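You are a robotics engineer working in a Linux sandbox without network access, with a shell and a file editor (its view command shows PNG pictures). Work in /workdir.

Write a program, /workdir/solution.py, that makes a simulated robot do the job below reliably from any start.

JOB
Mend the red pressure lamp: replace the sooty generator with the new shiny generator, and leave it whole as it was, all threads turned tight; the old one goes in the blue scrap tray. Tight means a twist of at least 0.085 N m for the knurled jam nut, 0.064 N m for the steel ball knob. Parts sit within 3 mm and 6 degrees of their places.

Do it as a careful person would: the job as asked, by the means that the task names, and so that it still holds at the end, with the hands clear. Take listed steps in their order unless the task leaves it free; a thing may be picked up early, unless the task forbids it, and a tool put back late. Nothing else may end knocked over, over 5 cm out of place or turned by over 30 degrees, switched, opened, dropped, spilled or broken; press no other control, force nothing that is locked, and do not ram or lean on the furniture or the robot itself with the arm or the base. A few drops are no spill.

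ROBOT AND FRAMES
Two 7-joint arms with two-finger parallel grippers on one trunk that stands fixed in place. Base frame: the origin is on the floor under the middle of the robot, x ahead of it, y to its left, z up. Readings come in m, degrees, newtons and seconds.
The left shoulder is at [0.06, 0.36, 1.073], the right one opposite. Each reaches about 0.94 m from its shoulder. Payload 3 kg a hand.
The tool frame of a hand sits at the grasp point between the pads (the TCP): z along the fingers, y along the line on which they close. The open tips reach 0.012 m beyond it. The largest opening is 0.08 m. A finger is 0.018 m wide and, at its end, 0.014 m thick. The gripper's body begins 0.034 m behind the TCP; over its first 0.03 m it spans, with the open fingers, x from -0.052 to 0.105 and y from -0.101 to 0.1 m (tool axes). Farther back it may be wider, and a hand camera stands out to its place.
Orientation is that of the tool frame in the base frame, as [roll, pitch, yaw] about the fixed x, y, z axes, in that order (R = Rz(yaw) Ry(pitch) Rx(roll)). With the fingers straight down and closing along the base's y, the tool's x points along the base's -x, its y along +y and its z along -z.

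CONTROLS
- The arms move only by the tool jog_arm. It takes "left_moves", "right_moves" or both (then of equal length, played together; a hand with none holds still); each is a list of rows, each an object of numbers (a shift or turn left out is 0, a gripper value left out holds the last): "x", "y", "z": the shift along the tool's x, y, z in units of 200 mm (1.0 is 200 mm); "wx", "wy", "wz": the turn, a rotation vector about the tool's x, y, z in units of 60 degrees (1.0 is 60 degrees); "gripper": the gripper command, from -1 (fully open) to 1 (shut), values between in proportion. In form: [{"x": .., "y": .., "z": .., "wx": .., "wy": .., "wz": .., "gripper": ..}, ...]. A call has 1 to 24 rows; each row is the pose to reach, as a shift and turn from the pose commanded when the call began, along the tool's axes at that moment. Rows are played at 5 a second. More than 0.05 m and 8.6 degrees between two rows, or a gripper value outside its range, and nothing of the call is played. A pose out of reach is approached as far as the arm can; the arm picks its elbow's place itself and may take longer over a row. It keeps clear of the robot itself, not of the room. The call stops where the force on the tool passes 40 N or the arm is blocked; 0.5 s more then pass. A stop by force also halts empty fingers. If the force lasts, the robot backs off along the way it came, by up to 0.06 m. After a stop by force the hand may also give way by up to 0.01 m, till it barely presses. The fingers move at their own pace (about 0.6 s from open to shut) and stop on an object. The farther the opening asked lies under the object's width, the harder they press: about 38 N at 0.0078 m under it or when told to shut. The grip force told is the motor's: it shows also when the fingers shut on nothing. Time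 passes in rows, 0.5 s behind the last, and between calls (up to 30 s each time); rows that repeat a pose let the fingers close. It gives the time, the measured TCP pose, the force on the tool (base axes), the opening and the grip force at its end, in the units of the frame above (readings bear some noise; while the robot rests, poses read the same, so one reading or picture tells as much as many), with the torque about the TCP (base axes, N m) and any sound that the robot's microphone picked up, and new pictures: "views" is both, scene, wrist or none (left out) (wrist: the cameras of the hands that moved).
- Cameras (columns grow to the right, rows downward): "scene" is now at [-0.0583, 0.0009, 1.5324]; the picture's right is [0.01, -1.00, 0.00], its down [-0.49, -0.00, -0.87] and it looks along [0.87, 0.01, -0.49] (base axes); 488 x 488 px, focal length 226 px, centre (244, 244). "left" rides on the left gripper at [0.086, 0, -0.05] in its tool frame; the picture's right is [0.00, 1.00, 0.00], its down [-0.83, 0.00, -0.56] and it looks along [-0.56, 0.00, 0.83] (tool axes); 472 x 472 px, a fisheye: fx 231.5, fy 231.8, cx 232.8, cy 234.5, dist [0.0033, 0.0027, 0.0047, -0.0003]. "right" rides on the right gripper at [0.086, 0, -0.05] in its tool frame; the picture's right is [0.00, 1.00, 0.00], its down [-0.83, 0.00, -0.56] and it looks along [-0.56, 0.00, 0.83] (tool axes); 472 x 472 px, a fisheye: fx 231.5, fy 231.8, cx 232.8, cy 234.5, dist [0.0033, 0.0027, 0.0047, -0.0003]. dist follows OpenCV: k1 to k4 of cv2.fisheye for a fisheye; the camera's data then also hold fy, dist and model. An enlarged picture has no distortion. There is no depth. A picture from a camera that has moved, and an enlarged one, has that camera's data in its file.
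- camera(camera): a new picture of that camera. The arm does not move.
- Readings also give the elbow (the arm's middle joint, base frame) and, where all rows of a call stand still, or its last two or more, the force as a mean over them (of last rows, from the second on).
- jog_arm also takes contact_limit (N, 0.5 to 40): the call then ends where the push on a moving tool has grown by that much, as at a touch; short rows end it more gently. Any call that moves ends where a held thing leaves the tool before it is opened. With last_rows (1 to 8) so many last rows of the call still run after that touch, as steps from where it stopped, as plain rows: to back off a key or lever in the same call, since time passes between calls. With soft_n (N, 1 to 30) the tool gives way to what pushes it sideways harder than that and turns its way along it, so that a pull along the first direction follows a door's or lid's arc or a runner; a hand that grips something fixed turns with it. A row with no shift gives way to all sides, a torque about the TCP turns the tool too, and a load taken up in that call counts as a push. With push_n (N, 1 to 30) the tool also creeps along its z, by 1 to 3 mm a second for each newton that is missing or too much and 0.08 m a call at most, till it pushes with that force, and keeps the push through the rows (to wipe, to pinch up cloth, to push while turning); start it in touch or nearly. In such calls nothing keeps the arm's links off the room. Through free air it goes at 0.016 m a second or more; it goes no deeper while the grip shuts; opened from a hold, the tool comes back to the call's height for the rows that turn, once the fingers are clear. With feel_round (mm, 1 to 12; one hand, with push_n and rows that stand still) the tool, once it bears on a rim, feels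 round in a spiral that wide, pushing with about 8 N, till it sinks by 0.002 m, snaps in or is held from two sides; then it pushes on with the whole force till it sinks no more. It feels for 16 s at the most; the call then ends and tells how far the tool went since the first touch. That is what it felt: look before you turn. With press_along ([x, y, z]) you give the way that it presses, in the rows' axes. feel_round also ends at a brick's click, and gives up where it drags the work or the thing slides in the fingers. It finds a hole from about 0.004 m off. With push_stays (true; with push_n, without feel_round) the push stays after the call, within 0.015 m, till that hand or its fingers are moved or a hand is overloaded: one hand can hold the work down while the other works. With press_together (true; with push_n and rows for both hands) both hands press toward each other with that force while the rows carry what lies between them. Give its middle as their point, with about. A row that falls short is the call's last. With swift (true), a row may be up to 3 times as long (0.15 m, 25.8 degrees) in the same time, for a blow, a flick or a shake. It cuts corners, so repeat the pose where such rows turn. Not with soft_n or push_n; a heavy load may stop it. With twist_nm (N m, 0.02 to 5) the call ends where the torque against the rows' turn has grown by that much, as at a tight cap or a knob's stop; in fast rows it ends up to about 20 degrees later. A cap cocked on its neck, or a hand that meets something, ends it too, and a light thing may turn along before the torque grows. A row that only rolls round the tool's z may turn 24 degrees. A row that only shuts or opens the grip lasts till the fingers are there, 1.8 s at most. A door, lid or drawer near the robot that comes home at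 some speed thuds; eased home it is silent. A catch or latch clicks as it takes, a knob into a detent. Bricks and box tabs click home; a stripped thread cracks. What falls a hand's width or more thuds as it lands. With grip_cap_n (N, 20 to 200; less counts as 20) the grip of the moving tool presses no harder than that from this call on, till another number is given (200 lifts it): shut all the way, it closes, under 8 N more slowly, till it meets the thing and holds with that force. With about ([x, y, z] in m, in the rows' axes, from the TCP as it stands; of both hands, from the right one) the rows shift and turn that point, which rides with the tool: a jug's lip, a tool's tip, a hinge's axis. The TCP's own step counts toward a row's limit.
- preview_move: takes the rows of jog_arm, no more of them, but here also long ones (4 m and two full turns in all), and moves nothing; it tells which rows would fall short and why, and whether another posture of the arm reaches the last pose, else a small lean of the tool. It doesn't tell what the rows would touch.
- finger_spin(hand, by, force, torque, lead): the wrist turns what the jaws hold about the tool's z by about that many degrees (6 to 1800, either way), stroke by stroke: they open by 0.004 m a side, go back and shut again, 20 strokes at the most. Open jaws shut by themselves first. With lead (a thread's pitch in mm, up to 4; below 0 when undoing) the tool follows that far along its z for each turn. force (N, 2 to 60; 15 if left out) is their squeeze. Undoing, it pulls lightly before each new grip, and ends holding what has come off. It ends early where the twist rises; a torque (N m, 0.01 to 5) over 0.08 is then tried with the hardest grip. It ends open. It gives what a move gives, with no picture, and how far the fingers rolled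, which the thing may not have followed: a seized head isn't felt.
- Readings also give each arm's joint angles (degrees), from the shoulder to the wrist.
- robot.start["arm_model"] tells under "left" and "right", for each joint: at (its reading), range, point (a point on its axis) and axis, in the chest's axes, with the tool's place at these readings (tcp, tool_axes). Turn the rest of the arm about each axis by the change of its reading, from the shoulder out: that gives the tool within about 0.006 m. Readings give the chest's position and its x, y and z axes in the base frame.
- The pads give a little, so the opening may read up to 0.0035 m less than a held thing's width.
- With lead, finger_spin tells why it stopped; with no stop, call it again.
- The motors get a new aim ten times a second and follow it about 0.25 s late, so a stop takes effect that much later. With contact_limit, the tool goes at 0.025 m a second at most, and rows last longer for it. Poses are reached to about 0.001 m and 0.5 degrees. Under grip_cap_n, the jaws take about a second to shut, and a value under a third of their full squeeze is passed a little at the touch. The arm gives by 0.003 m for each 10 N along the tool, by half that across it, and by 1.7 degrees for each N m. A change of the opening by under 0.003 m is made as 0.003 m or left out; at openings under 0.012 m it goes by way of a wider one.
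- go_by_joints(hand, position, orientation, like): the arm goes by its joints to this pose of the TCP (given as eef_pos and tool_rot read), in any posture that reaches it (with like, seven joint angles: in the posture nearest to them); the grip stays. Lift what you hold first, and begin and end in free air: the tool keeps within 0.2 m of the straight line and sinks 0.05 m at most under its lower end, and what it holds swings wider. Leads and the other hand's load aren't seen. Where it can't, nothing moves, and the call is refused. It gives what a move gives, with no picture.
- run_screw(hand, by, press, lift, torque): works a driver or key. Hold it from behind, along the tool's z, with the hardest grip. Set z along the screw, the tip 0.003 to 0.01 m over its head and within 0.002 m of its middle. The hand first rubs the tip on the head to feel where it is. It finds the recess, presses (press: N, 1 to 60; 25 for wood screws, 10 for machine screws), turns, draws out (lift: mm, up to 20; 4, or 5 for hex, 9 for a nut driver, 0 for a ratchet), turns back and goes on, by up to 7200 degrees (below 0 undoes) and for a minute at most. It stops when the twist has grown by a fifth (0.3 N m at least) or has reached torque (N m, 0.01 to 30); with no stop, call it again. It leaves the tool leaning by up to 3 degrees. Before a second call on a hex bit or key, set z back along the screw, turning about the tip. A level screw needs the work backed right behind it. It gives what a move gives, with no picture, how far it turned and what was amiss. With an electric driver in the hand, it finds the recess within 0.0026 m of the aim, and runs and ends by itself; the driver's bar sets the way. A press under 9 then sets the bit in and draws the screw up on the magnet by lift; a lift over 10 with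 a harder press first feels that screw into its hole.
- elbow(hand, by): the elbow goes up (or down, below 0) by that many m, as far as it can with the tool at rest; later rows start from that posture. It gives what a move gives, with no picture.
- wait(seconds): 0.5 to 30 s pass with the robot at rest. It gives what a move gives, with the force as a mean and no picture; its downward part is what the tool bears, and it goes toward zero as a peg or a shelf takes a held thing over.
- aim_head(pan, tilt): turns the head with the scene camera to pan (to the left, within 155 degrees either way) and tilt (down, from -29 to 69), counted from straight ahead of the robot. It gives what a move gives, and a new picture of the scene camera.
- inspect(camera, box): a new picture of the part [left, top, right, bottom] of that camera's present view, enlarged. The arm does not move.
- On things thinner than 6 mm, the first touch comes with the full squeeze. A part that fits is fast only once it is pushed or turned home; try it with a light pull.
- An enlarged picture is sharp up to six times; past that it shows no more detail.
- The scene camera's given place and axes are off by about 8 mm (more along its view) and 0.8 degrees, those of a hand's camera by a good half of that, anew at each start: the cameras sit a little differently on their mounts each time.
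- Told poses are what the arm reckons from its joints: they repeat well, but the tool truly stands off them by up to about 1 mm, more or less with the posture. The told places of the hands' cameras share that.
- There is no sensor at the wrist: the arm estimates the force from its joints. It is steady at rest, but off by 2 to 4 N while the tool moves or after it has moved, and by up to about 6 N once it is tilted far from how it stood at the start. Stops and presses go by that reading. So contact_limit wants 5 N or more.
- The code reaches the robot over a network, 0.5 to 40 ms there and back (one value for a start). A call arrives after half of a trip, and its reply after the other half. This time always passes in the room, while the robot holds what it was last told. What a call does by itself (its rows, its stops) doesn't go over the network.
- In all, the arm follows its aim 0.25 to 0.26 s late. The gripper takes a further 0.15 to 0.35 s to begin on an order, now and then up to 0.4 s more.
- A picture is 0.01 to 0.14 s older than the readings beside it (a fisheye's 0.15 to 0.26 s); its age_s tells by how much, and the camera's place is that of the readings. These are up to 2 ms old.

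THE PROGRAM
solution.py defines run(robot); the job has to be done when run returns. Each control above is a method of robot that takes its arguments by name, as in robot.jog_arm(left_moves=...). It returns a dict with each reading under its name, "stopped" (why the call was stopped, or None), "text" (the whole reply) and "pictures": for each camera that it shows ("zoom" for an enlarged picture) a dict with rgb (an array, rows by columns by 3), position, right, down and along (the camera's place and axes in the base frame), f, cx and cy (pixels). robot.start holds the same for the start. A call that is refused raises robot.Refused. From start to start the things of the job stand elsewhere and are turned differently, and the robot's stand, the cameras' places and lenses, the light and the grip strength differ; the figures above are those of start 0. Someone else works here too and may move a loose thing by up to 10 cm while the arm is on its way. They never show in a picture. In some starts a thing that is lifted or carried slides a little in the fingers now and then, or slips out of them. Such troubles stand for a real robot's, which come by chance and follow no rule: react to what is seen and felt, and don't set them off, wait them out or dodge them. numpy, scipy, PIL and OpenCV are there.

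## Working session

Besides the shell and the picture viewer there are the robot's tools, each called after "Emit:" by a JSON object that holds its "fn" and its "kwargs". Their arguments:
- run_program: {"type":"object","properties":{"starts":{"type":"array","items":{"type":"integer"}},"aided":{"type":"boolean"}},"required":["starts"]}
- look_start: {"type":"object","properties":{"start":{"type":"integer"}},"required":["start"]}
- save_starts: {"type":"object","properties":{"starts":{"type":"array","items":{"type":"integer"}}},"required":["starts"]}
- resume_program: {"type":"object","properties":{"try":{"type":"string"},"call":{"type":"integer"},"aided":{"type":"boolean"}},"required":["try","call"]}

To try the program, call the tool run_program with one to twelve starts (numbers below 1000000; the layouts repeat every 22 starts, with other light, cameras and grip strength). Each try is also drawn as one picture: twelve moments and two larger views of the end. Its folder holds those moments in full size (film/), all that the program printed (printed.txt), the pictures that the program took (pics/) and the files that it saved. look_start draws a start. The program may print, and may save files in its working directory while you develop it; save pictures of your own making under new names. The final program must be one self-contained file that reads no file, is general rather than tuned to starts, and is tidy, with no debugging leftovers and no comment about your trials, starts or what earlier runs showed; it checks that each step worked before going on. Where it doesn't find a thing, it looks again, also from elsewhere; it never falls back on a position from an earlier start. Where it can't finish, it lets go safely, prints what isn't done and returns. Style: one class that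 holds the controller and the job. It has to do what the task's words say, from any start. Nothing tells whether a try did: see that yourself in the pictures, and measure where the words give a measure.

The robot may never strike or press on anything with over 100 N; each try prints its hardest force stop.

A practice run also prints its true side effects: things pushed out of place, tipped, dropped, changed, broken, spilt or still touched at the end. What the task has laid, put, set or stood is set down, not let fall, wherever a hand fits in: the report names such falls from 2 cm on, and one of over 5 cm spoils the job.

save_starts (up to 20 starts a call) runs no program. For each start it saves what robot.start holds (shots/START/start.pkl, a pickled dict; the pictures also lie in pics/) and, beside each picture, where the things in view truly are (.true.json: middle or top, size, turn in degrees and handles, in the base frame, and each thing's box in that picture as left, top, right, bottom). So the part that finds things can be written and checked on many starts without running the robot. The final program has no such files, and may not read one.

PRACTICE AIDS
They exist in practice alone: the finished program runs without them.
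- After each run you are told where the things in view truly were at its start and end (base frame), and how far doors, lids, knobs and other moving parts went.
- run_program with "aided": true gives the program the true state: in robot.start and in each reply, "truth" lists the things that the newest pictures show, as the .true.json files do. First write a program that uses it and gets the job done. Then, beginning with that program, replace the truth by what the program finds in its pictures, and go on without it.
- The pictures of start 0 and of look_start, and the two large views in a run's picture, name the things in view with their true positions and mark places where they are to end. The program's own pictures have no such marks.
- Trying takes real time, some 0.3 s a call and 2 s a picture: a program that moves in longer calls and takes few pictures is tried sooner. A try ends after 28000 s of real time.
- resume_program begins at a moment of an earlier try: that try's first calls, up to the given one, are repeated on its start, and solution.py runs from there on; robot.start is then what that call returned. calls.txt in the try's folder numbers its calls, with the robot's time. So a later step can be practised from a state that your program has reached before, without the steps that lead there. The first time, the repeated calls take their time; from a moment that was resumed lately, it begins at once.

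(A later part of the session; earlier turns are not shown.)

```bash
cd /workdir; ls runs/003_start0 runs/003_start0/*/; cat > solution.py <<'E'
import numpy as np
from PIL import Image
def run(robot):
    for box in [[0,215,210,425]]+[[x,y,x+70,y+70] for y in (245,295,335) for x in (0,45,90,135)]+[[235,190,345,300],[255,190,305,240],[255,225,305,275],[180,260,260,340],[280,250,340,310]]:
        r=robot.inspect(camera='scene',box=box)
E
```

```text
runs/003_start0:
calls.txt
film
film.png
pics
printed.txt
solution.py

runs/003_start0/film/:
00_0s.png
01_0s.png
02_0s.png
03_0s.png
04_0s.png
05_0s.png
06_0s.png
07_0s.png
08_0s.png
09_0s.png
10_0s.png
11_0s.png

runs/003_start0/pics/:
000_left.json
000_left.png
000_right.json
000_right.png
000_scene.json
000_scene.png
001_zoom.json
001_zoom.png
002_zoom.json
002_zoom.png
003_zoom.json
003_zoom.png
004_zoom.json
004_zoom.png
005_zoom.json
005_zoom.png
006_zoom.json
006_zoom.png
007_zoom.json
007_zoom.png
008_zoom.json
008_zoom.png
009_zoom.json
009_zoom.png
```

Emit:
{"fn": "run_program", "kwargs": {"starts": [1]}}

```text
start 1: the program ran to its end; ended at 0 s after 18 calls; force stops 0; side effects: none; picture: runs/004_start1/film.png
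truly, at the start (base frame, m): shiny generator middle [0.695, 0.075, 0.877], turned -90.0 degrees; preheater cup middle [0.728, 0.21, 0.984], turned -90.0 degrees; dusty glass globe middle [0.755, 0.21, 0.995], turned -90.0 degrees; red enamel hood middle [0.755, 0.21, 1.064], turned -90.0 degrees; knurled jam nut middle [0.728, 0.21, 0.963], turned -90.0 degrees; tarnished burner middle [0.742, 0.21, 1.024], turned -90.0 degrees; steel ball knob middle [0.755, 0.21, 1.103], turned -90.0 degrees; scrap top [0.783, 0.054, 0.836], turned 91.0 degrees
truly, at the end (base frame, m): shiny generator middle [0.695, 0.075, 0.877], turned -90.0 degrees; preheater cup middle [0.728, 0.21, 0.984], turned -90.0 degrees; dusty glass globe middle [0.755, 0.21, 0.995], turned -90.0 degrees; red enamel hood middle [0.755, 0.21, 1.064], turned -90.0 degrees; knurled jam nut middle [0.728, 0.21, 0.963], turned -90.0 degrees; tarnished burner middle [0.742, 0.21, 1.024], turned -90.0 degrees; steel ball knob middle [0.755, 0.21, 1.103], turned -90.0 degrees; scrap top [0.783, 0.054, 0.836], turned 91.0 degrees
```

```bash
cd /workdir; mkdir -p tools; cat > tools/mont.py <<'E'
import sys
from PIL import Image
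out=sys.argv[1]; cols=int(sys.argv[2]); fs=sys.argv[3:]
S=488
if fs[0].isdigit(): S=int(fs[0]); fs=fs[1:]
rows=(len(fs)+cols-1)//cols
W=Image.new('RGB',(S*cols,S*rows))
for i,f in enumerate(fs):
    im=Image.open(f).convert('RGB'); s=S/max(im.size); im=im.resize((int(im.size[0]*s),int(im.size[1]*s)),Image.LANCZOS)
    W.paste(im,(S*(i%cols),S*(i//cols)))
W.save(out)
E
P=runs/004_start1/pics; python3 tools/mont.py /tmp/a.png 4 $P/00[2-9]_zoom.png $P/01[0-3]_zoom.png;  python3 tools/mont.py /tmp/b.png 3 $P/001_zoom.png $P/01[4-8]_zoom.png
```

```text
(no output)
```

View /tmp/a.png

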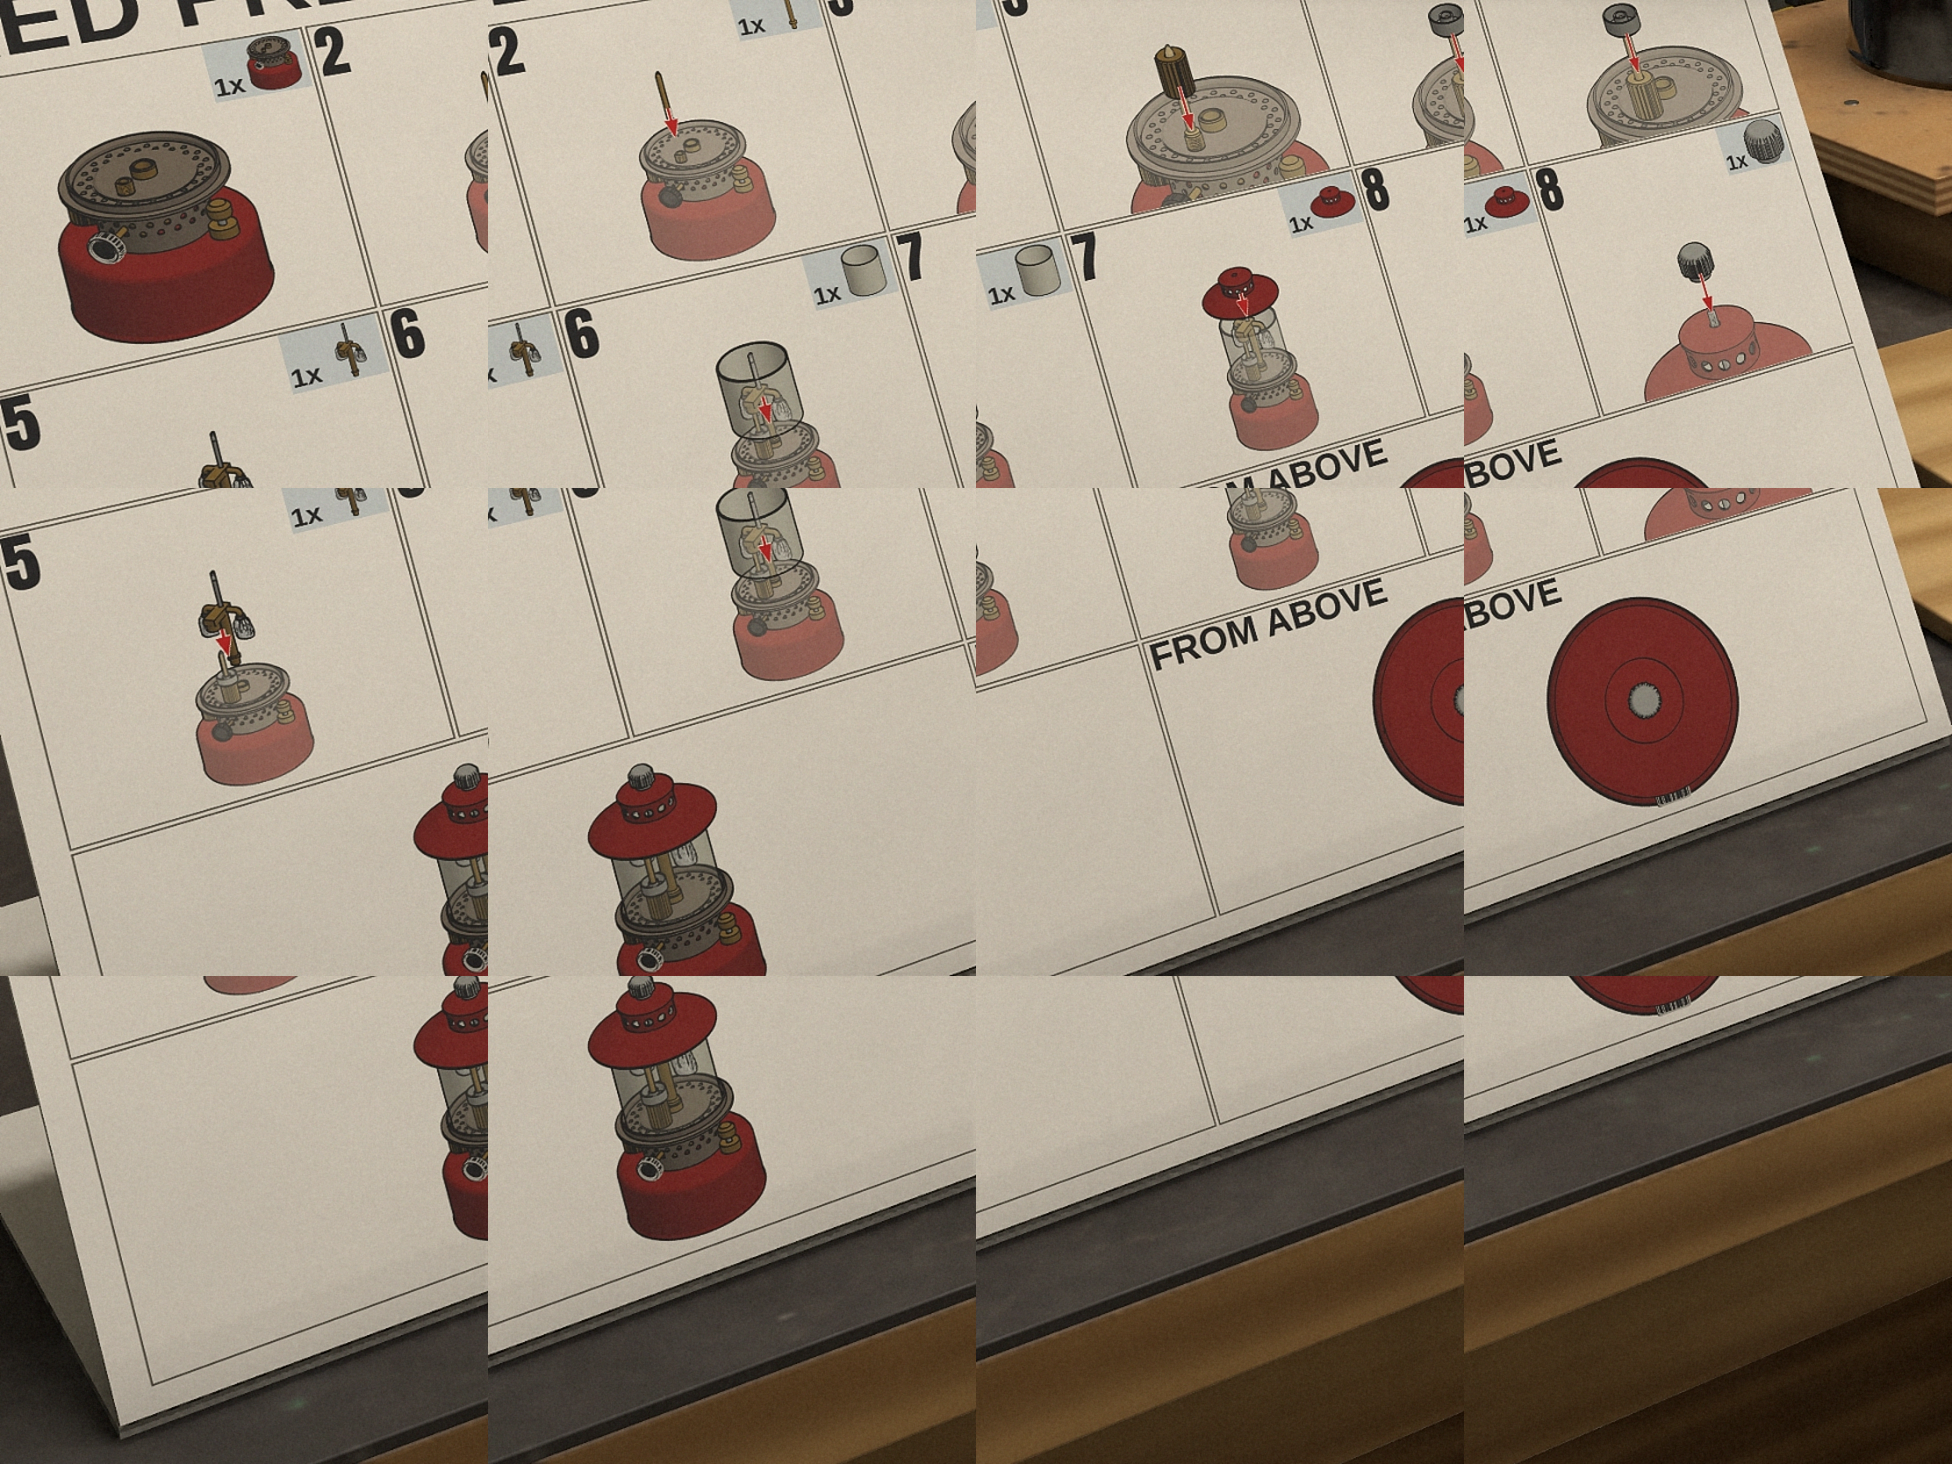

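View /tmp/b.png

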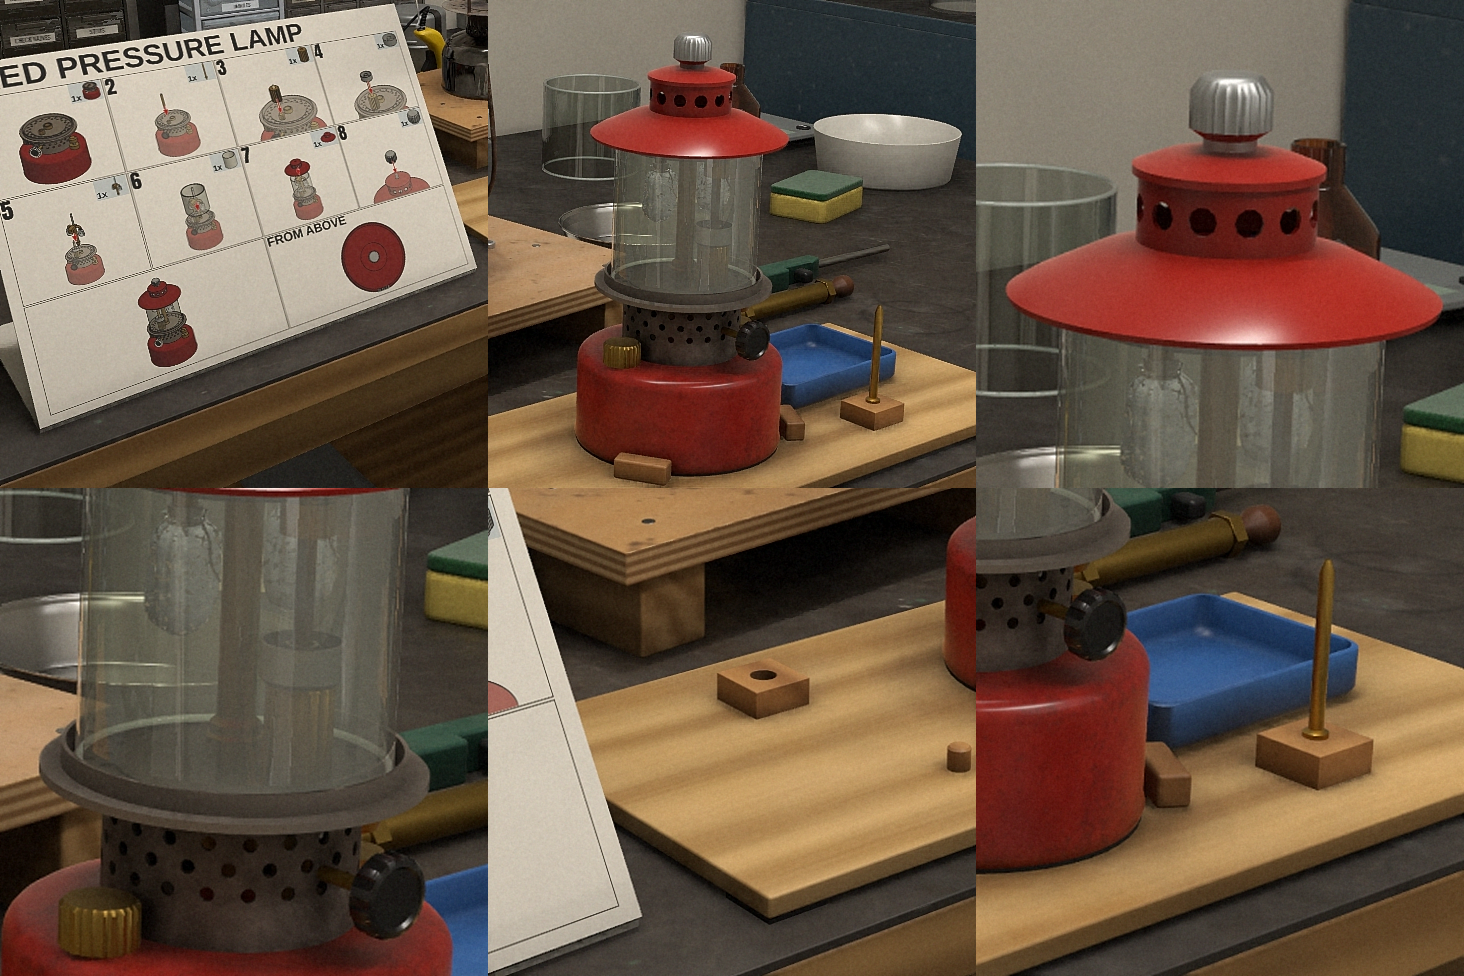

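```bash
cd /workdir; python3 - <<'E'
import json
for i in (2,8):
  T={}
  for c in ['scene','left','right']:
    for t in json.load(open(f'shots/{i}/pics/000_{c}.true.json'))['things']: T[t['name']]=t
  for k,t in T.items(): print(t)
E
cat > lib.py <<'E'
import numpy as np, pickle
from scipy.spatial.transform import Rotation as Rot
DOWN=np.diag([-1.,1,-1])
def rz(a): return Rot.from_euler('z',a,degrees=True).as_matrix()
def ry(a): return Rot.from_euler('y',a,degrees=True).as_matrix()
def rx(a): return Rot.from_euler('x',a,degrees=True).as_matrix()
def down(yaw=0,tilt=0): return rz(yaw)@ry(-tilt)@DOWN
class X:
    def __init__(s,robot): s.r=robot; s.last=robot.start; s.n=0; s.log=[]
    def call(s,name,**k):
        r=getattr(s.r,name)(**k); s.n+=1
        if 'left_eef_pos' in r: s.last=r
        return r
    def pose(s,h='left'):
        return np.array(s.last[h+'_eef_pos']),Rot.from_euler('xyz',s.last[h+'_tool_rot'],degrees=True).as_matrix()
    def show(s,tag='',h='left'):
        r=s.last
        print(s.n,tag,'t',r['time_s'],r[h+'_eef_pos'],r[h+'_tool_rot'],'F',r[h+'_ft_force'],'M',r[h+'_moment'],'op',r[h+'_opening'],r[h+'_gripper_force'],'stop:',r['stopped'])
    def move(s,p=None,R=None,h='left',g=None,step=0.04,ang=8,hold=0,**k):
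        while True:
            p0,R0=s.pose(h)
            pp=p0 if p is None else np.array(p,float); RR=R0 if R is None else R
            d=R0.T@(pp-p0); w=Rot.from_matrix(R0.T@RR).as_rotvec(degrees=True)
            n=max(1,int(np.ceil(max(np.linalg.norm(d)/step,np.linalg.norm(w)/ang))))
            rows=[]
            for i in range(1,min(n,24-hold)+1):
                f=i/n
                row=dict(zip(['x','y','z','wx','wy','wz'],[*map(float,d*f/.2),*map(float,w*f/60)]))
                if g is not None: row['gripper']=g
                rows.append(row)
            rows+= [rows[-1]]*hold
            r=s.call('jog_arm',**{h+'_moves':rows},**k)
            if n<=24-hold or r['stopped']: return r
            p,R=pp,RR
    def grip(s,w,h='left',**k):
        return s.call('jog_arm',**{h+'_moves':[{'gripper':float(np.clip(1-w/0.04,-1,1))}]},**k)
    def look(s,pt,size,cam='left'):
        c=s.call('camera',camera=cam)['pictures'][cam]
        return s.zoom(c,pt,size,cam)
    def zoom(s,c,pt,size,cam='left'):
        d=np.array(pt)-c['position']; v=np.array([d@c['right'],d@c['down'],d@c['along']])
        if 'dist' in c:
            r=np.hypot(v[0],v[1]); th=np.arctan2(r,v[2]); u=c['cx']+c['f']*th*v[0]/r; w=c['cy']+c['f']*th*v[1]/r
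        else:
            u=c['cx']+c['f']*v[0]/v[2]; w=c['cy']+c['f']*v[1]/v[2]
        hs=max(20,c['f']*size/2/np.linalg.norm(d))
        return s.call('inspect',camera=cam,box=[int(u-hs),int(w-hs),int(u+hs),int(w+hs)])['pictures']['zoom']
E
cat > solution.py <<'E'
import sys; sys.path.insert(0,'/workdir')
from lib import *
def run(robot):
    x=X(robot)
    print(robot.start.get('truth'))
    L=np.array([0.755,0.11,0])
    x.move([0.6,0.11,1.25],down(0)); x.show()
    c=x.call('camera',camera='scene')['pictures']['scene']
    x.zoom(c,[0.6,0.11,1.28],0.25,'scene')
    x.move([0.6,0.11,1.25],down(-40)); x.show()
    x.zoom(c,[0.6,0.11,1.28],0.25,'scene')
    x.move([0.6,0.11,1.25],down(50)); x.show()
    x.zoom(c,[0.6,0.11,1.28],0.25,'scene')
    x.move([0.7,0.11,1.2],down(0)); x.show()
    z=x.look(L+[0,0,1.0],0.3); print({k:v for k,v in z.items() if k!='rgb'})
    z=x.look(L+[0,0,1.1],0.06); print({k:v for k,v in z.items() if k!='rgb'})
    print(x.last['text'])
    x.move([0.72,0.29,1.05],down(0)); x.show()
    z=x.look(L+[0,0.18,0.83],0.25); print({k:v for k,v in z.items() if k!='rgb'})
    r=x.call('camera',camera='left'); print(r.keys(), r['text'], r.get('truth'))
E
```

```text
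{'name': 'shiny generator', 'centre': [0.695, -0.025, 0.877], 'size': [0.01, 0.01, 0.082], 'yaw': -90.0, 'tilt': 0, 'foot_top_z': [0.836, 0.918]}
{'name': 'preheater cup', 'centre': [0.728, 0.11, 0.984], 'size': [0.026, 0.025, 0.013], 'yaw': -90.0, 'tilt': 0, 'foot_top_z': [0.978, 0.991], 'box': [334, 250, 344, 261]}
{'name': 'dusty glass globe', 'centre': [0.755, 0.11, 0.995], 'size': [0.098, 0.098, 0.1], 'yaw': -90.0, 'tilt': 0, 'foot_top_z': [0.945, 1.045], 'box': [314, 240, 355, 288]}
{'name': 'red enamel hood', 'centre': [0.755, 0.11, 1.064], 'size': [0.131, 0.131, 0.053], 'yaw': -90.0, 'tilt': 0, 'foot_top_z': [1.038, 1.091], 'box': [318, 258, 368, 302]}
{'name': 'knurled jam nut', 'centre': [0.728, 0.11, 0.963], 'size': [0.021, 0.021, 0.03], 'yaw': -90.0, 'tilt': 0, 'foot_top_z': [0.948, 0.978]}
{'name': 'tarnished burner', 'centre': [0.742, 0.11, 1.024], 'size': [0.075, 0.046, 0.158], 'yaw': -90.0, 'tilt': 0, 'foot_top_z': [0.945, 1.103], 'box': [324, 254, 348, 285]}
{'name': 'steel ball knob', 'centre': [0.755, 0.11, 1.103], 'size': [0.025, 0.025, 0.023], 'yaw': -90.0, 'tilt': 0, 'foot_top_z': [1.092, 1.115], 'box': [346, 290, 358, 303]}
{'name': 'sooty generator', 'centre': [0.728, 0.11, 0.989], 'size': [0.01, 0.01, 0.082], 'yaw': -90.0, 'tilt': 0, 'foot_top_z': [0.948, 1.03]}
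{'name': 'scrap', 'top': [0.761, -0.067, 0.836], 'size': [0.119, 0.084], 'yaw': 93.0}
{'name': 'shiny generator', 'centre': [0.595, -0.125, 0.877], 'size': [0.01, 0.01, 0.082], 'yaw': -90.0, 'tilt': 0, 'foot_top_z': [0.836, 0.918]}
{'name': 'preheater cup', 'centre': [0.628, 0.01, 0.984], 'size': [0.026, 0.025, 0.013], 'yaw': -90.0, 'tilt': 0, 'foot_top_z': [0.978, 0.991]}
{'name': 'dusty glass globe', 'centre': [0.655, 0.01, 0.995], 'size': [0.098, 0.098, 0.1], 'yaw': -90.0, 'tilt': 0, 'foot_top_z': [0.945, 1.045], 'box': [317, 180, 359, 233]}
{'name': 'red enamel hood', 'centre': [0.655, 0.01, 1.064], 'size': [0.131, 0.131, 0.053], 'yaw': -90.0, 'tilt': 0, 'foot_top_z': [1.038, 1.091], 'box': [324, 192, 381, 250]}
{'name': 'knurled jam nut', 'centre': [0.628, 0.01, 0.963], 'size': [0.021, 0.021, 0.03], 'yaw': -90.0, 'tilt': 0, 'foot_top_z': [0.948, 0.978]}
{'name': 'steel ball knob', 'centre': [0.655, 0.01, 1.103], 'size': [0.025, 0.025, 0.023], 'yaw': -90.0, 'tilt': 0, 'foot_top_z': [1.092, 1.115], 'box': [359, 232, 373, 247]}
{'name': 'scrap', 'top': [0.639, -0.212, 0.836], 'size': [0.119, 0.084], 'yaw': 155.0}
{'name': 'red lamp fount', 'centre': [0.654, 0.01, 0.896], 'size': [0.14, 0.141, 0.124], 'yaw': -90.0, 'tilt': 0, 'foot_top_z': [0.834, 0.958], 'box': [296, 158, 359, 223]}
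{'name': 'lantern mantle', 'centre': [0.951, 0.074, 1.089], 'size': [0.033, 0.026, 0.036], 'yaw': -90.0, 'tilt': 180, 'foot_top_z': [1.071, 1.107]}
{'name': 'looped generator tube', 'centre': [0.93, 0.046, 1.069], 'size': [0.011, 0.03, 0.1], 'yaw': -90.0, 'tilt': 0, 'foot_top_z': [1.019, 1.119]}
```

Emit:
{"fn": "run_program", "kwargs": {"starts": [2], "aided": true}}

```text
start 2: the program ran to its end; ended at 10 s after 16 calls; force stops 0; side effects: none; picture: runs/005_start2/film.png
truly, at the start (base frame, m): shiny generator middle [0.695, -0.025, 0.877], turned -90.0 degrees; preheater cup middle [0.728, 0.11, 0.984], turned -90.0 degrees; dusty glass globe middle [0.755, 0.11, 0.995], turned -90.0 degrees; red enamel hood middle [0.755, 0.11, 1.064], turned -90.0 degrees; knurled jam nut middle [0.728, 0.11, 0.963], turned -90.0 degrees; tarnished burner middle [0.742, 0.11, 1.024], turned -90.0 degrees; steel ball knob middle [0.755, 0.11, 1.103], turned -90.0 degrees; sooty generator middle [0.728, 0.11, 0.989], turned -90.0 degrees; scrap top [0.761, -0.067, 0.836], turned 93.0 degrees
truly, at the end (base frame, m): shiny generator middle [0.695, -0.025, 0.877], turned -90.0 degrees; preheater cup middle [0.728, 0.11, 0.984], turned -90.0 degrees; dusty glass globe middle [0.755, 0.11, 0.995], turned -90.0 degrees; red enamel hood middle [0.755, 0.11, 1.064], turned -90.0 degrees; knurled jam nut middle [0.728, 0.11, 0.963], turned -90.0 degrees; tarnished burner middle [0.742, 0.11, 1.024], turned -90.0 degrees; steel ball knob middle [0.755, 0.11, 1.103], turned -90.0 degrees; sooty generator middle [0.728, 0.11, 0.989], turned -90.0 degrees; scrap top [0.761, -0.067, 0.836], turned 93.0 degrees; red lamp fount middle [0.754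, 0.11, 0.896], turned -90.0 degrees; repair board middle [0.755, 0.11, 0.833], turned -90.0 degrees; filler cap middle [0.963, 0.147, 0.968], turned -90.0 degrees; looped generator tube middle [1.03, 0.146, 1.069], turned -90.0 degrees; lantern mantle middle [1.051, 0.174, 1.089], turned -90.0 degrees; lamp repair leaflet middle [0.765, 0.625, 0.953], turned -85.0 degrees; lantern mantle middle [1.051, 0.131, 1.088], turned -90.0 degrees
truly, parts that move: generator jam nut turns from 0 (shut) to 1440 (open) degrees: 0 at the start, 0 to 0 on the way, 0 at the end
001 ]), 'down': array([0.826 , 0.001 , 0.5637]), 'along': array([ 0.5637,  0.0019, -0.826 ]), 'f': 455.2, 'cx': 240.9, 'cy': 343.6, 'age_s': 0.245}
dict_keys(['stopped', 'text', 'taken', 'truth', 'pictures']) taken [{'name': 'shiny generator', 'centre': [0.695, -0.025, 0.877], 'size': [0.01, 0.01, 0.082], 'yaw': -90.0, 'tilt': 0, 'foot_top_z': [0.836, 0.918]}, {'name': 'preheater cup', 'centre': [0.728, 0.11, 0.984], 'size': [0.026, 0.025, 0.013], 'yaw': -90.0, 'tilt': 0, 'foot_top_z': [0.978, 0.991]}, {'name': 'dusty glass globe', 'centre': [0.755, 0.11, 0.995], 'size': [0.098, 0.098, 0.1], 'yaw': -90.0, 'tilt': 0, 'foot_top_z': [0.945, 1.045]}, {'name': 'red enamel hood', 'centre': [0.755, 0.11, 1.064], 'size': [0.131, 0.131, 0.053], 'yaw': -90.0, 'tilt': 0, 'foot_top_z': [1.038, 1.091]}, {'name': 'knurled jam nut', 'centre': [0.728, 0.11, 0.963], 'size': [0.021, 0.021, 0.03], 'yaw': -90.0, 'tilt': 0, 'foot_top_z': [0.948, 0.978]}, {'name': 'tarnished burner', 'centre': [0.742, 0.11, 1.024], 'size': [0.075, 0.046, 0.158], 'yaw': -90.0, 'tilt': 0, 'foot_top_z': [0.945, 1.103]}, {'name': 'steel ball knob', 'centre': [0.755, 0.11, 1.103], 'size': [0.025, 0.025, 0.023], 'yaw': -90.0, 'tilt': 0, 'foot_top_z':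 [1.092, 1.115]}, {'name': 'sooty generator', 'centre': [0.728, 0.11, 0.989], 'size': [0.01, 0.01, 0.082], 'yaw': -90.0, 'tilt': 0, 'foot_top_z': [0.948, 1.03]}, {'name': 'scrap', 'top': [0.761, -0.067, 0.836], 'size': [0.119, 0.084], 'yaw': 93.0}, {'name': 'red lamp fount', 'centre': [0.754, 0.11, 0.896], 'size': [0.14, 0.141, 0.124], 'yaw': -90.0, 'tilt': 0, 'foot_top_z': [0.834, 0.958]}, {'name': 'repair board', 'centre': [0.755, 0.11, 0.833], 'size': [0.56, 0.22, 0.026], 'yaw': -90.0, 'tilt': 0, 'foot_top_z': [0.82, 0.846]}, {'name': 'filler cap', 'centre': [0.963, 0.147, 0.968], 'size': [0.022, 0.022, 0.018], 'yaw': -90.0, 'tilt': 0, 'foot_top_z': [0.959, 0.977]}, {'name': 'looped generator tube', 'centre': [1.03, 0.146, 1.069], 'size': [0.011, 0.03, 0.1], 'yaw': -90.0, 'tilt': 0, 'foot_top_z': [1.019, 1.119]}, {'name': 'lantern mantle', 'centre': [1.051, 0.174, 1.089], 'size': [0.033, 0.026, 0.036], 'yaw': -90.0, 'tilt': 180, 'foot_top_z': [1.071, 1.107]}, {'name': 'lamp repair leaflet', 'centre': [0.765, 0.625, 0.953], 'size': [0.42, 0.193, 0.265], 'yaw': -85.0, 'tilt': 0, 'foot_top_z': [0.82, 1.085]}, {'name': 'lantern mantle', 'centre': [1.051, 0.131, 1.088], 'size': [0.026, 0.02, 0.037], 'yaw': -90.0, 'tilt': 180, 'foot_top_z': [1.069, 1.107]}]
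```

```bash
cd /workdir; R=runs/005_start2; cut -c1-250 $R/printed.txt; ls $R/pics/*.png; cat $R/calls.txt | cut -c1-150; python3 tools/mont.py /tmp/a.png 4 $R/pics/00[1-9]*.png $R/pics/01*.png
```

```text
[{'name': 'shiny generator', 'centre': [0.695, -0.025, 0.877], 'size': [0.01, 0.01, 0.082], 'yaw': -90.0, 'tilt': 0, 'foot_top_z': [0.836, 0.918]}, {'name': 'preheater cup', 'centre': [0.728, 0.11, 0.984], 'size': [0.026, 0.025, 0.013], 'yaw': -90.0,
1  t 1.7 [0.5998, 0.1096, 1.2499] [179.9, 0.0, 180.0] F [-0.6, 1.2, 1.0] M [0.02, -0.13, 0.11] op 0.0799 0.1 stop: None
4  t 3.5 [0.5999, 0.1107, 1.2501] [180.0, -0.1, 140.0] F [1.1, 1.5, 0.8] M [-0.06, -0.07, 0.21] op 0.0799 0.0 stop: None
6  t 6.5 [0.6004, 0.1098, 1.2502] [-179.9, -0.1, -129.6] F [1.2, -0.1, 0.6] M [0.28, 0.09, 0.02] op 0.0799 0.1 stop: None
8  t 8.5 [0.7002, 0.1093, 1.2001] [-179.9, -0.1, 179.6] F [1.1, -0.7, 1.2] M [0.19, -0.01, 0.13] op 0.0799 0.0 stop: None
{'position': array([0.6144, 0.1106, 1.2498]), 'right': array([ 0.0063,  1.    , -0.0029]), 'down': array([ 0.8274, -0.0036,  0.5616]), 'along': array([ 0.5615, -0.0059, -0.8274]), 'f': 353.3, 'cx': 235.3, 'cy': 280.9, 'age_s': 0.239}
{'position': array([0.6144, 0.1106, 1.2497]), 'right': array([ 0.0062,  1.    , -0.0028]), 'down': array([ 0.8274, -0.0036,  0.5615]), 'along': array([ 0.5615, -0.0058, -0.8274]), 'f': 1547.1, 'cx': 234.1, 'cy': -13.5, 'age_s': 0.249}
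time_s: 8.5
left_eef_pos: [0.7002, 0.1093, 1.2001]
left_tool_rot: [-179.9, -0.1, 179.6]
left_ft_force: [1.1, -0.7, 1.2]
left_moment: [0.19, -0.01, 0.13]
left_opening: 0.0799
left_gripper_force: 0.0
left_joint angles: [11.4, 27.6, 14.9, 61.8, -6.7, 91.4, 24.2]
left_elbow: [0.2689, 0.296, 1.316]
right_eef_pos: [0.455, -0.1676, 1.3713]
right_tool_rot: [180.0, 0.0, -180.0]
right_ft_force: [0.4, -0.1, 0.9]
right_moment: [0.05, 0.04, -0.24]
right_opening: 0.0799
right_gripper_force: 0.1
right_joint angles: [14.1, -14.6, 9.3, 89.4, 2.4, 105.0, 23.8]
right_elbow: [0.056, -0.347, 1.399]
left joints allow a turn about the tool's z of: [240.0, -100.0]
chest position: [-0.0, -0.0, 1.0731]
chest axes: [[1.0, 0.0, -0.0001], [0.0, 1.0, 0.0], [0.0001, 0.0, 1.0]]
13  t 10.3 [0.7202, 0.2906, 1.0503] [179.9, 0.1, -179.9] F [1.2, -1.7, -0.6] M [0.19, 0.04, 0.12] op 0.0799 0.0 stop: None
{'position': array([0.634 , 0.2908, 1.1   ]), 'right': array([-0.0019,  1.    ,  0.001 ]), 'down': array([0.826 , 0.001 , 0.5637]), 'along': array([ 0.5637,  0.0019, -0.826 ]), 'f': 455.2, 'cx': 240.9, 'cy': 343.6, 'age_s': 0.245}
dict_keys(['stopped', 'text', 'taken', 'truth', 'pictures']) taken [{'name': 'shiny generator', 'centre': [0.695, -0.025, 0.877], 'size': [0.01, 0.01, 0.082], 'yaw': -90.0, 'tilt': 0, 'foot_top_z': [0.836, 0.918]}, {'name': 'preheater cup', 'centre':
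runs/005_start2/pics/000_left.png
runs/005_start2/pics/000_right.png
runs/005_start2/pics/000_scene.png
runs/005_start2/pics/002_scene.png
runs/005_start2/pics/003_zoom.png
runs/005_start2/pics/005_zoom.png
runs/005_start2/pics/007_zoom.png
runs/005_start2/pics/010_left.png
runs/005_start2/pics/011_zoom.png
runs/005_start2/pics/012_left.png
runs/005_start2/pics/013_zoom.png
runs/005_start2/pics/015_left.png
runs/005_start2/pics/016_zoom.png
runs/005_start2/pics/017_left.png
1 1.7 s jog_arm
2 1.7 s camera
3 1.7 s inspect
4 3.5 s jog_arm
5 3.5 s inspect
6 6.5 s jog_arm
7 6.5 s inspect
8 8.5 s jog_arm
9 8.5 s camera
10 8.5 s inspect
11 8.6 s camera
12 8.6 s inspect
13 10.3 s jog_arm
14 10.3 s camera
15 10.3 s inspect
16 10.3 s camera
```

View /tmp/a.png

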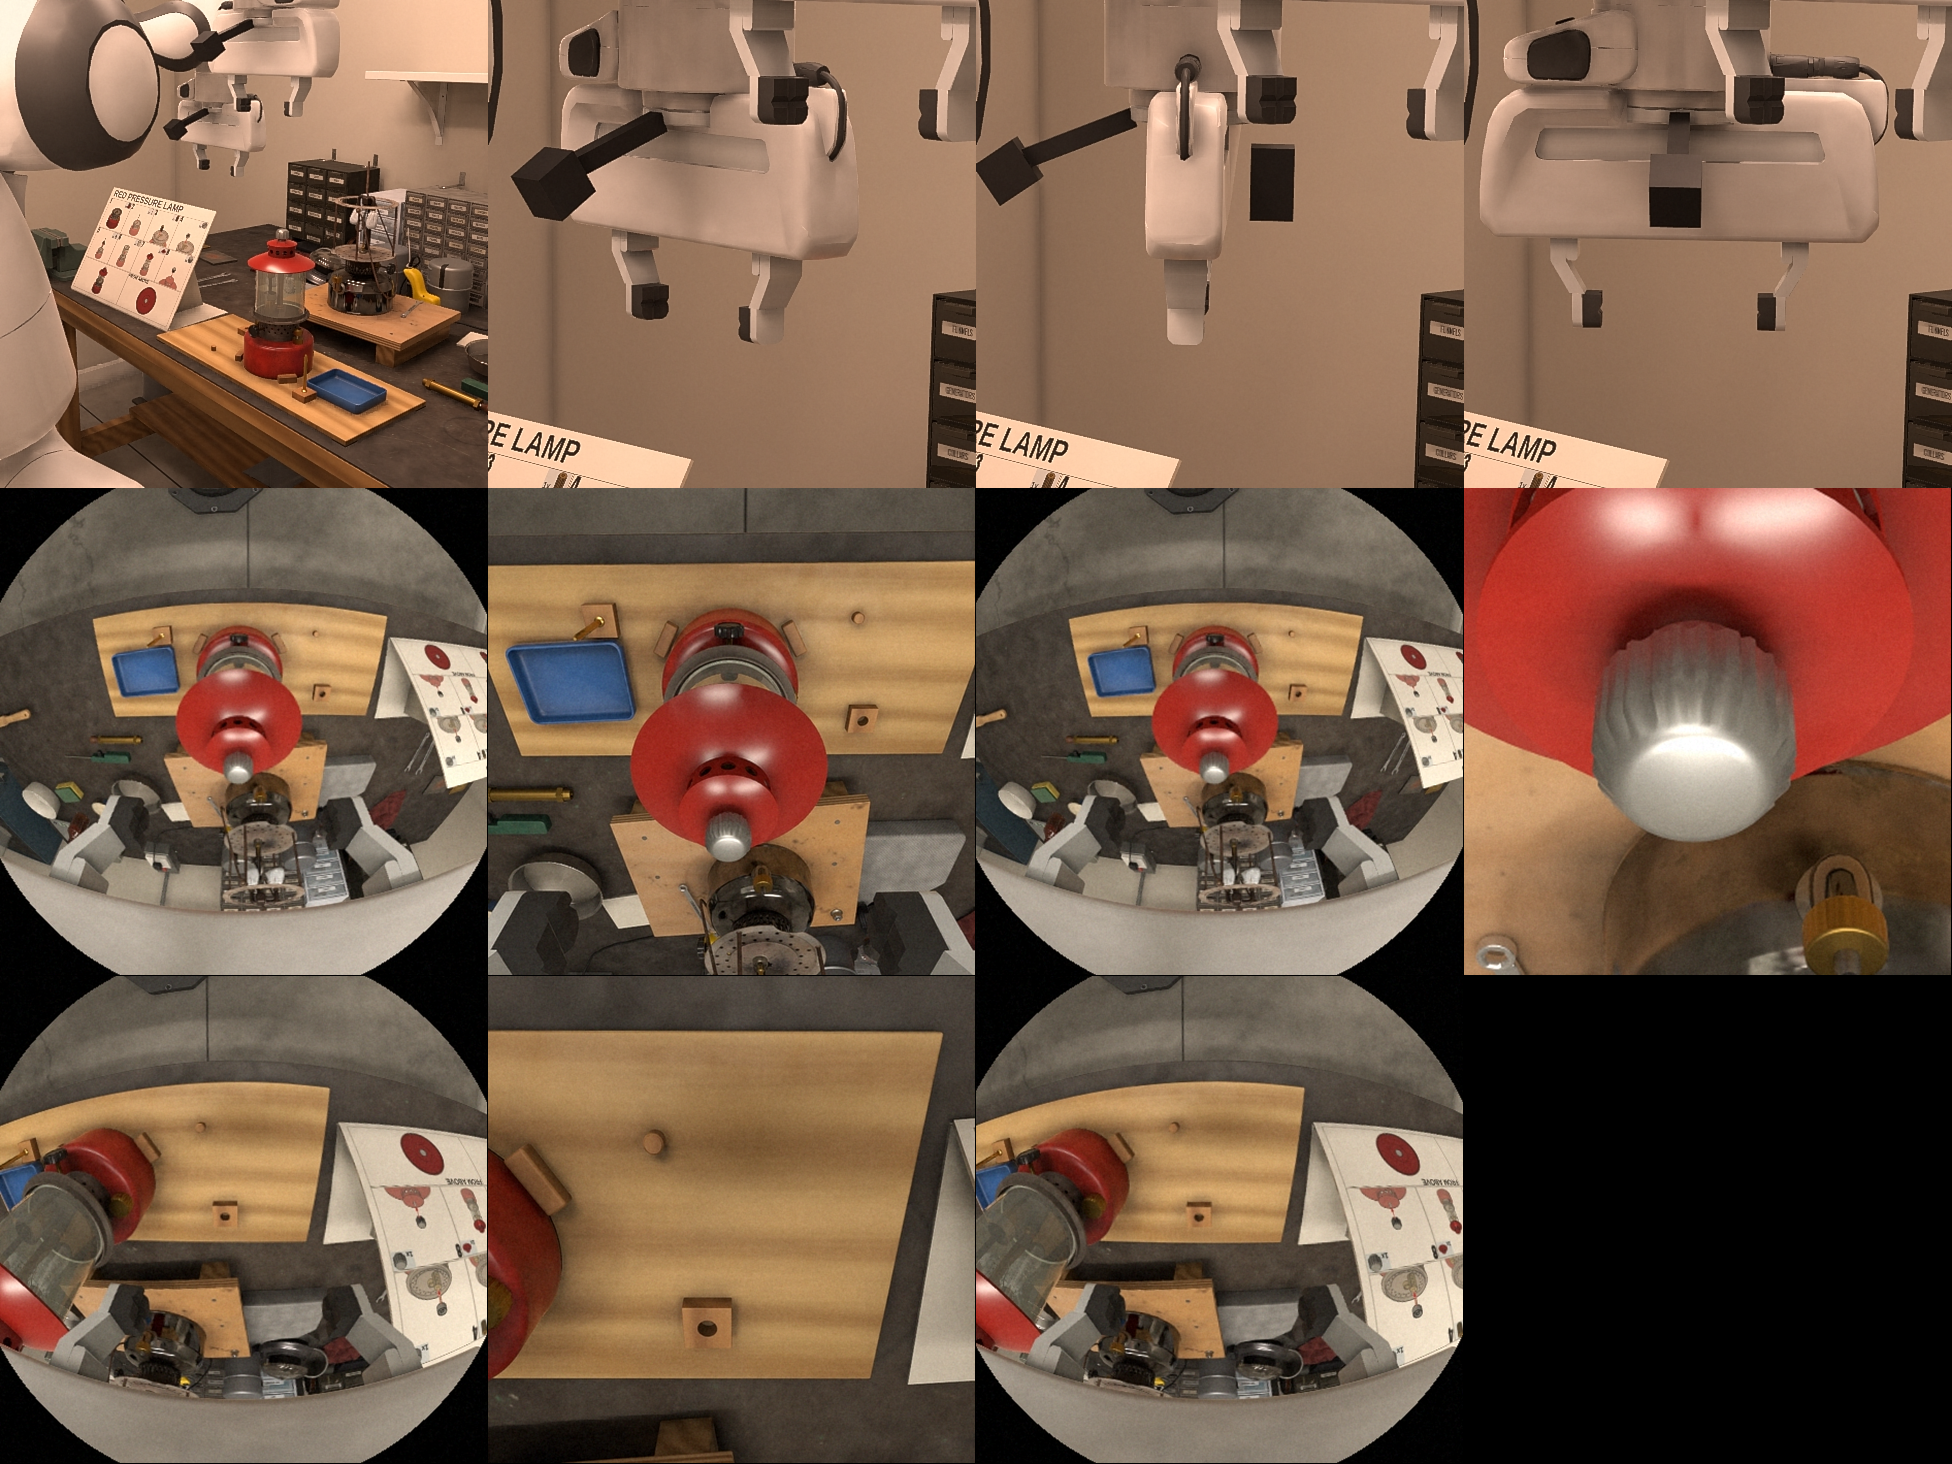

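```bash
cd /workdir; cat >> lib.py <<'E'
    def truth(s,*names,r=None):
        T=(r or s.call('camera',camera='right'))['truth']
        for t in T:
            if any(n in t['name'] for n in names): print('   truth',t['name'],t.get('centre',t.get('top')),t['size'],t['yaw'],t.get('tilt'),t.get('foot_top_z'))
    def tail(s):
        print('\n'.join(l for l in s.last['text'].split('\n') if not l.startswith(('left_','right_','chest','time_s','head'))))
E
cat > solution.py <<'E'
import sys; sys.path.insert(0,'/workdir')
from lib import *
def run(robot):
    x=X(robot)
    L=np.array([0.755,0.11,0])
    x.move([0.58,-0.12,1.10],down(50,55),h='right'); x.show(h='right')
    x.move(L+[0,0,1.2],down(0)); x.show()
    x.look(L+[0,0,1.0],0.3,'right')
    x.look(L+[0,0,1.08],0.14,'right')
    x.look(L+[0,0,0.98],0.14,'right')
    x.move(L+[0,0,1.109],down(0),g=0); x.show()
    x.look(L+[0,0,1.11],0.08,'right')
    x.look(L+[0,0,1.11],0.08,'left')
    for i in range(6):
        x.call('finger_spin',hand='left',by=-360,lead=-1.0); x.show(); x.tail(); print({k:v for k,v in x.last.items() if not k.startswith(('left','right','chest','text','truth','pictures'))})
        x.truth('knob')
        if x.last['left_gripper_force']>3: break
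    x.look(L+[0,0,1.11],0.08,'right')
    x.move(x.pose()[0]+[0,0,0.03]); x.show()
    x.look(L+[0,0,1.11],0.08,'right')
    x.look(x.pose()[0],0.08,'left')
E
```

```text
(no output)
```

Emit:
{"fn": "run_program", "kwargs": {"starts": [2], "aided": true}}

```text
start 2: the program ran to its end; ended at 211 s after 32 calls; force stops 0; side effects: none; picture: runs/006_start2/film.png
truly, at the start (base frame, m): shiny generator middle [0.695, -0.025, 0.877], turned -90.0 degrees; preheater cup middle [0.728, 0.11, 0.984], turned -90.0 degrees; dusty glass globe middle [0.755, 0.11, 0.995], turned -90.0 degrees; red enamel hood middle [0.755, 0.11, 1.064], turned -90.0 degrees; knurled jam nut middle [0.728, 0.11, 0.963], turned -90.0 degrees; tarnished burner middle [0.742, 0.11, 1.024], turned -90.0 degrees; steel ball knob middle [0.755, 0.11, 1.103], turned -90.0 degrees; sooty generator middle [0.728, 0.11, 0.989], turned -90.0 degrees; scrap top [0.761, -0.067, 0.836], turned 93.0 degrees
truly, at the end (base frame, m): shiny generator middle [0.695, -0.025, 0.877], turned -90.0 degrees; preheater cup middle [0.728, 0.111, 0.984], turned -89.0 degrees; dusty glass globe middle [0.755, 0.111, 0.995], turned -89.0 degrees; red enamel hood middle [0.755, 0.111, 1.064], turned -89.0 degrees; knurled jam nut middle [0.728, 0.111, 0.963], turned -89.0 degrees; tarnished burner middle [0.742, 0.111, 1.024], turned -89.0 degrees; steel ball knob middle [0.755, 0.111, 1.109], turned -105.0 degrees; sooty generator middle [0.728, 0.111, 0.989], turned -89.0 degrees; scrap top [0.761, -0.067, 0.836], turned 93.0 degrees; red lamp fount middle [0.754, 0.111, 0.896], turned -89.0 degrees; filler cap middle [0.963, 0.147, 0.968], turned -90.0 degrees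; looped generator tube middle [1.03, 0.146, 1.069], turned -90.0 degrees; right mantle holder middle [1.051, 0.129, 1.112], turned to -0.0 degrees (shut 0.0, open 8.0); lantern mantle middle [1.051, 0.131, 1.088], turned -90.0 degrees; left mantle holder middle [1.051, 0.172, 1.112], turned to 0.0 degrees (shut 0.0, open 8.0); lantern mantle middle [1.051, 0.174, 1.089], turned -90.0 degrees
truly, parts that move: right mantle holder turns from 0 (shut) to 8 (open) degrees: -0 at the start, -0 to -0 on the way, -0 at the end; left mantle holder turns from 0 (shut) to 8 (open) degrees: 0 at the start, 0 to 0 on the way, 0 at the end; generator jam nut turns from 0 (shut) to 1440 (open) degrees: 0 at the start, 0 to 0 on the way, 0 at the end
1  t 2.8 [0.5806, -0.1199, 1.1001] [-179.7, 55.0, -129.9] F [1.0, 1.6, -2.2] M [-0.08, -0.13, -0.04] op 0.0799 0.0 stop: None
2  t 5.3 [0.7421, 0.1179, 1.2035] [180.0, 0.1, 180.0] F [1.4, 0.4, 0.5] M [0.21, -0.02, 0.17] op 0.0799 0.1 stop: None
9  t 6.8 [0.754, 0.1106, 1.1093] [180.0, -0.1, 180.0] F [0.5, 0.7, 0.8] M [-0.11, -0.14, 0.05] op 0.04 0.0 stop: None
14  t 40.9 [0.7549, 0.1113, 1.1111] [-179.5, 0.0, -179.7] F [2.9, -0.8, -0.2] M [0.26, 0.24, 0.1] op 0.0389 0.0 stop: None
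fingers rolled: -360.0
strokes: 3
{'stopped': None, 'time_s': 40.9, 'fingers rolled': -360.0, 'strokes': 3}
   truth steel ball knob [0.755, 0.111, 1.104] [0.025, 0.025, 0.023] -105.0 0 [1.093, 1.116]
16  t 75.0 [0.7546, 0.1114, 1.1121] [-179.5, 0.4, -179.9] F [-2.0, 0.6, 0.3] M [-0.03, -0.37, 0.24] op 0.0378 0.1 stop: None
fingers rolled: -360.0
strokes: 3
{'stopped': None, 'time_s': 75.0, 'fingers rolled': -360.0, 'strokes': 3}
   truth steel ball knob [0.755, 0.111, 1.105] [0.025, 0.025, 0.023] -106.0 0 [1.094, 1.117]
18  t 108.5 [0.7557, 0.1112, 1.1138] [-179.5, 0.4, -179.7] F [0.4, 0.4, 0.4] M [0.08, -0.14, 0.08] op 0.0378 0.1 stop: None
fingers rolled: -360.0
strokes: 3
{'stopped': None, 'time_s': 108.5, 'fingers rolled': -360.0, 'strokes': 3}
   truth steel ball knob [0.755, 0.111, 1.106] [0.025, 0.025, 0.023] -106.0 0 [1.095, 1.118]
20  t 142.7 [0.7546, 0.1114, 1.1151] [-179.4, 0.8, -179.8] F [-0.5, -0.4, -0.3] M [0.19, -0.32, 0.04] op 0.0378 0.1 stop: None
fingers rolled: -360.0
strokes: 3
{'stopped': None, 'time_s': 142.7, 'fingers rolled': -360.0, 'strokes': 3}
   truth steel ball knob [0.755, 0.111, 1.107] [0.025, 0.025, 0.023] -106.0 0 [1.096, 1.119]
22  t 176.3 [0.7546, 0.1112, 1.1163] [-179.8, 1.1, -179.7] F [-0.7, 1.5, 0.3] M [-0.01, -0.22, 0.02] op 0.0378 0.1 stop: None
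fingers rolled: -360.0
strokes: 3
{'stopped': None, 'time_s': 176.3, 'fingers rolled': -360.0, 'strokes': 3}
   truth steel ball knob [0.755, 0.111, 1.108] [0.025, 0.025, 0.023] -106.0 0 [1.097, 1.12]
24  t 210.4 [0.755, 0.1111, 1.1168] [179.7, 1.1, -179.6] F [1.0, -1.3, -0.6] M [0.17, -0.05, 0.21] op 0.0378 0.2 stop: None
fingers rolled: -360.0
strokes: 3
{'stopped': None, 'time_s': 210.4, 'fingers rolled': -360.0, 'strokes': 3}
   truth steel ball knob [0.755, 0.111, 1.109] [0.025, 0.025, 0.023] -105.0 0 [1.098, 1.121]
28  t 211.2 [0.7552, 0.1115, 1.1462] [179.7, 1.1, -179.6] F [1.4, -1.0, -1.9] M [0.3, -0.07, 0.12] op 0.0378 0.1 stop: None
```

```bash
cd /workdir; R=runs/006_start2; python3 tools/mont.py /tmp/a.png 4 $R/pics/*zoom.png
```

```text
(no output)
```

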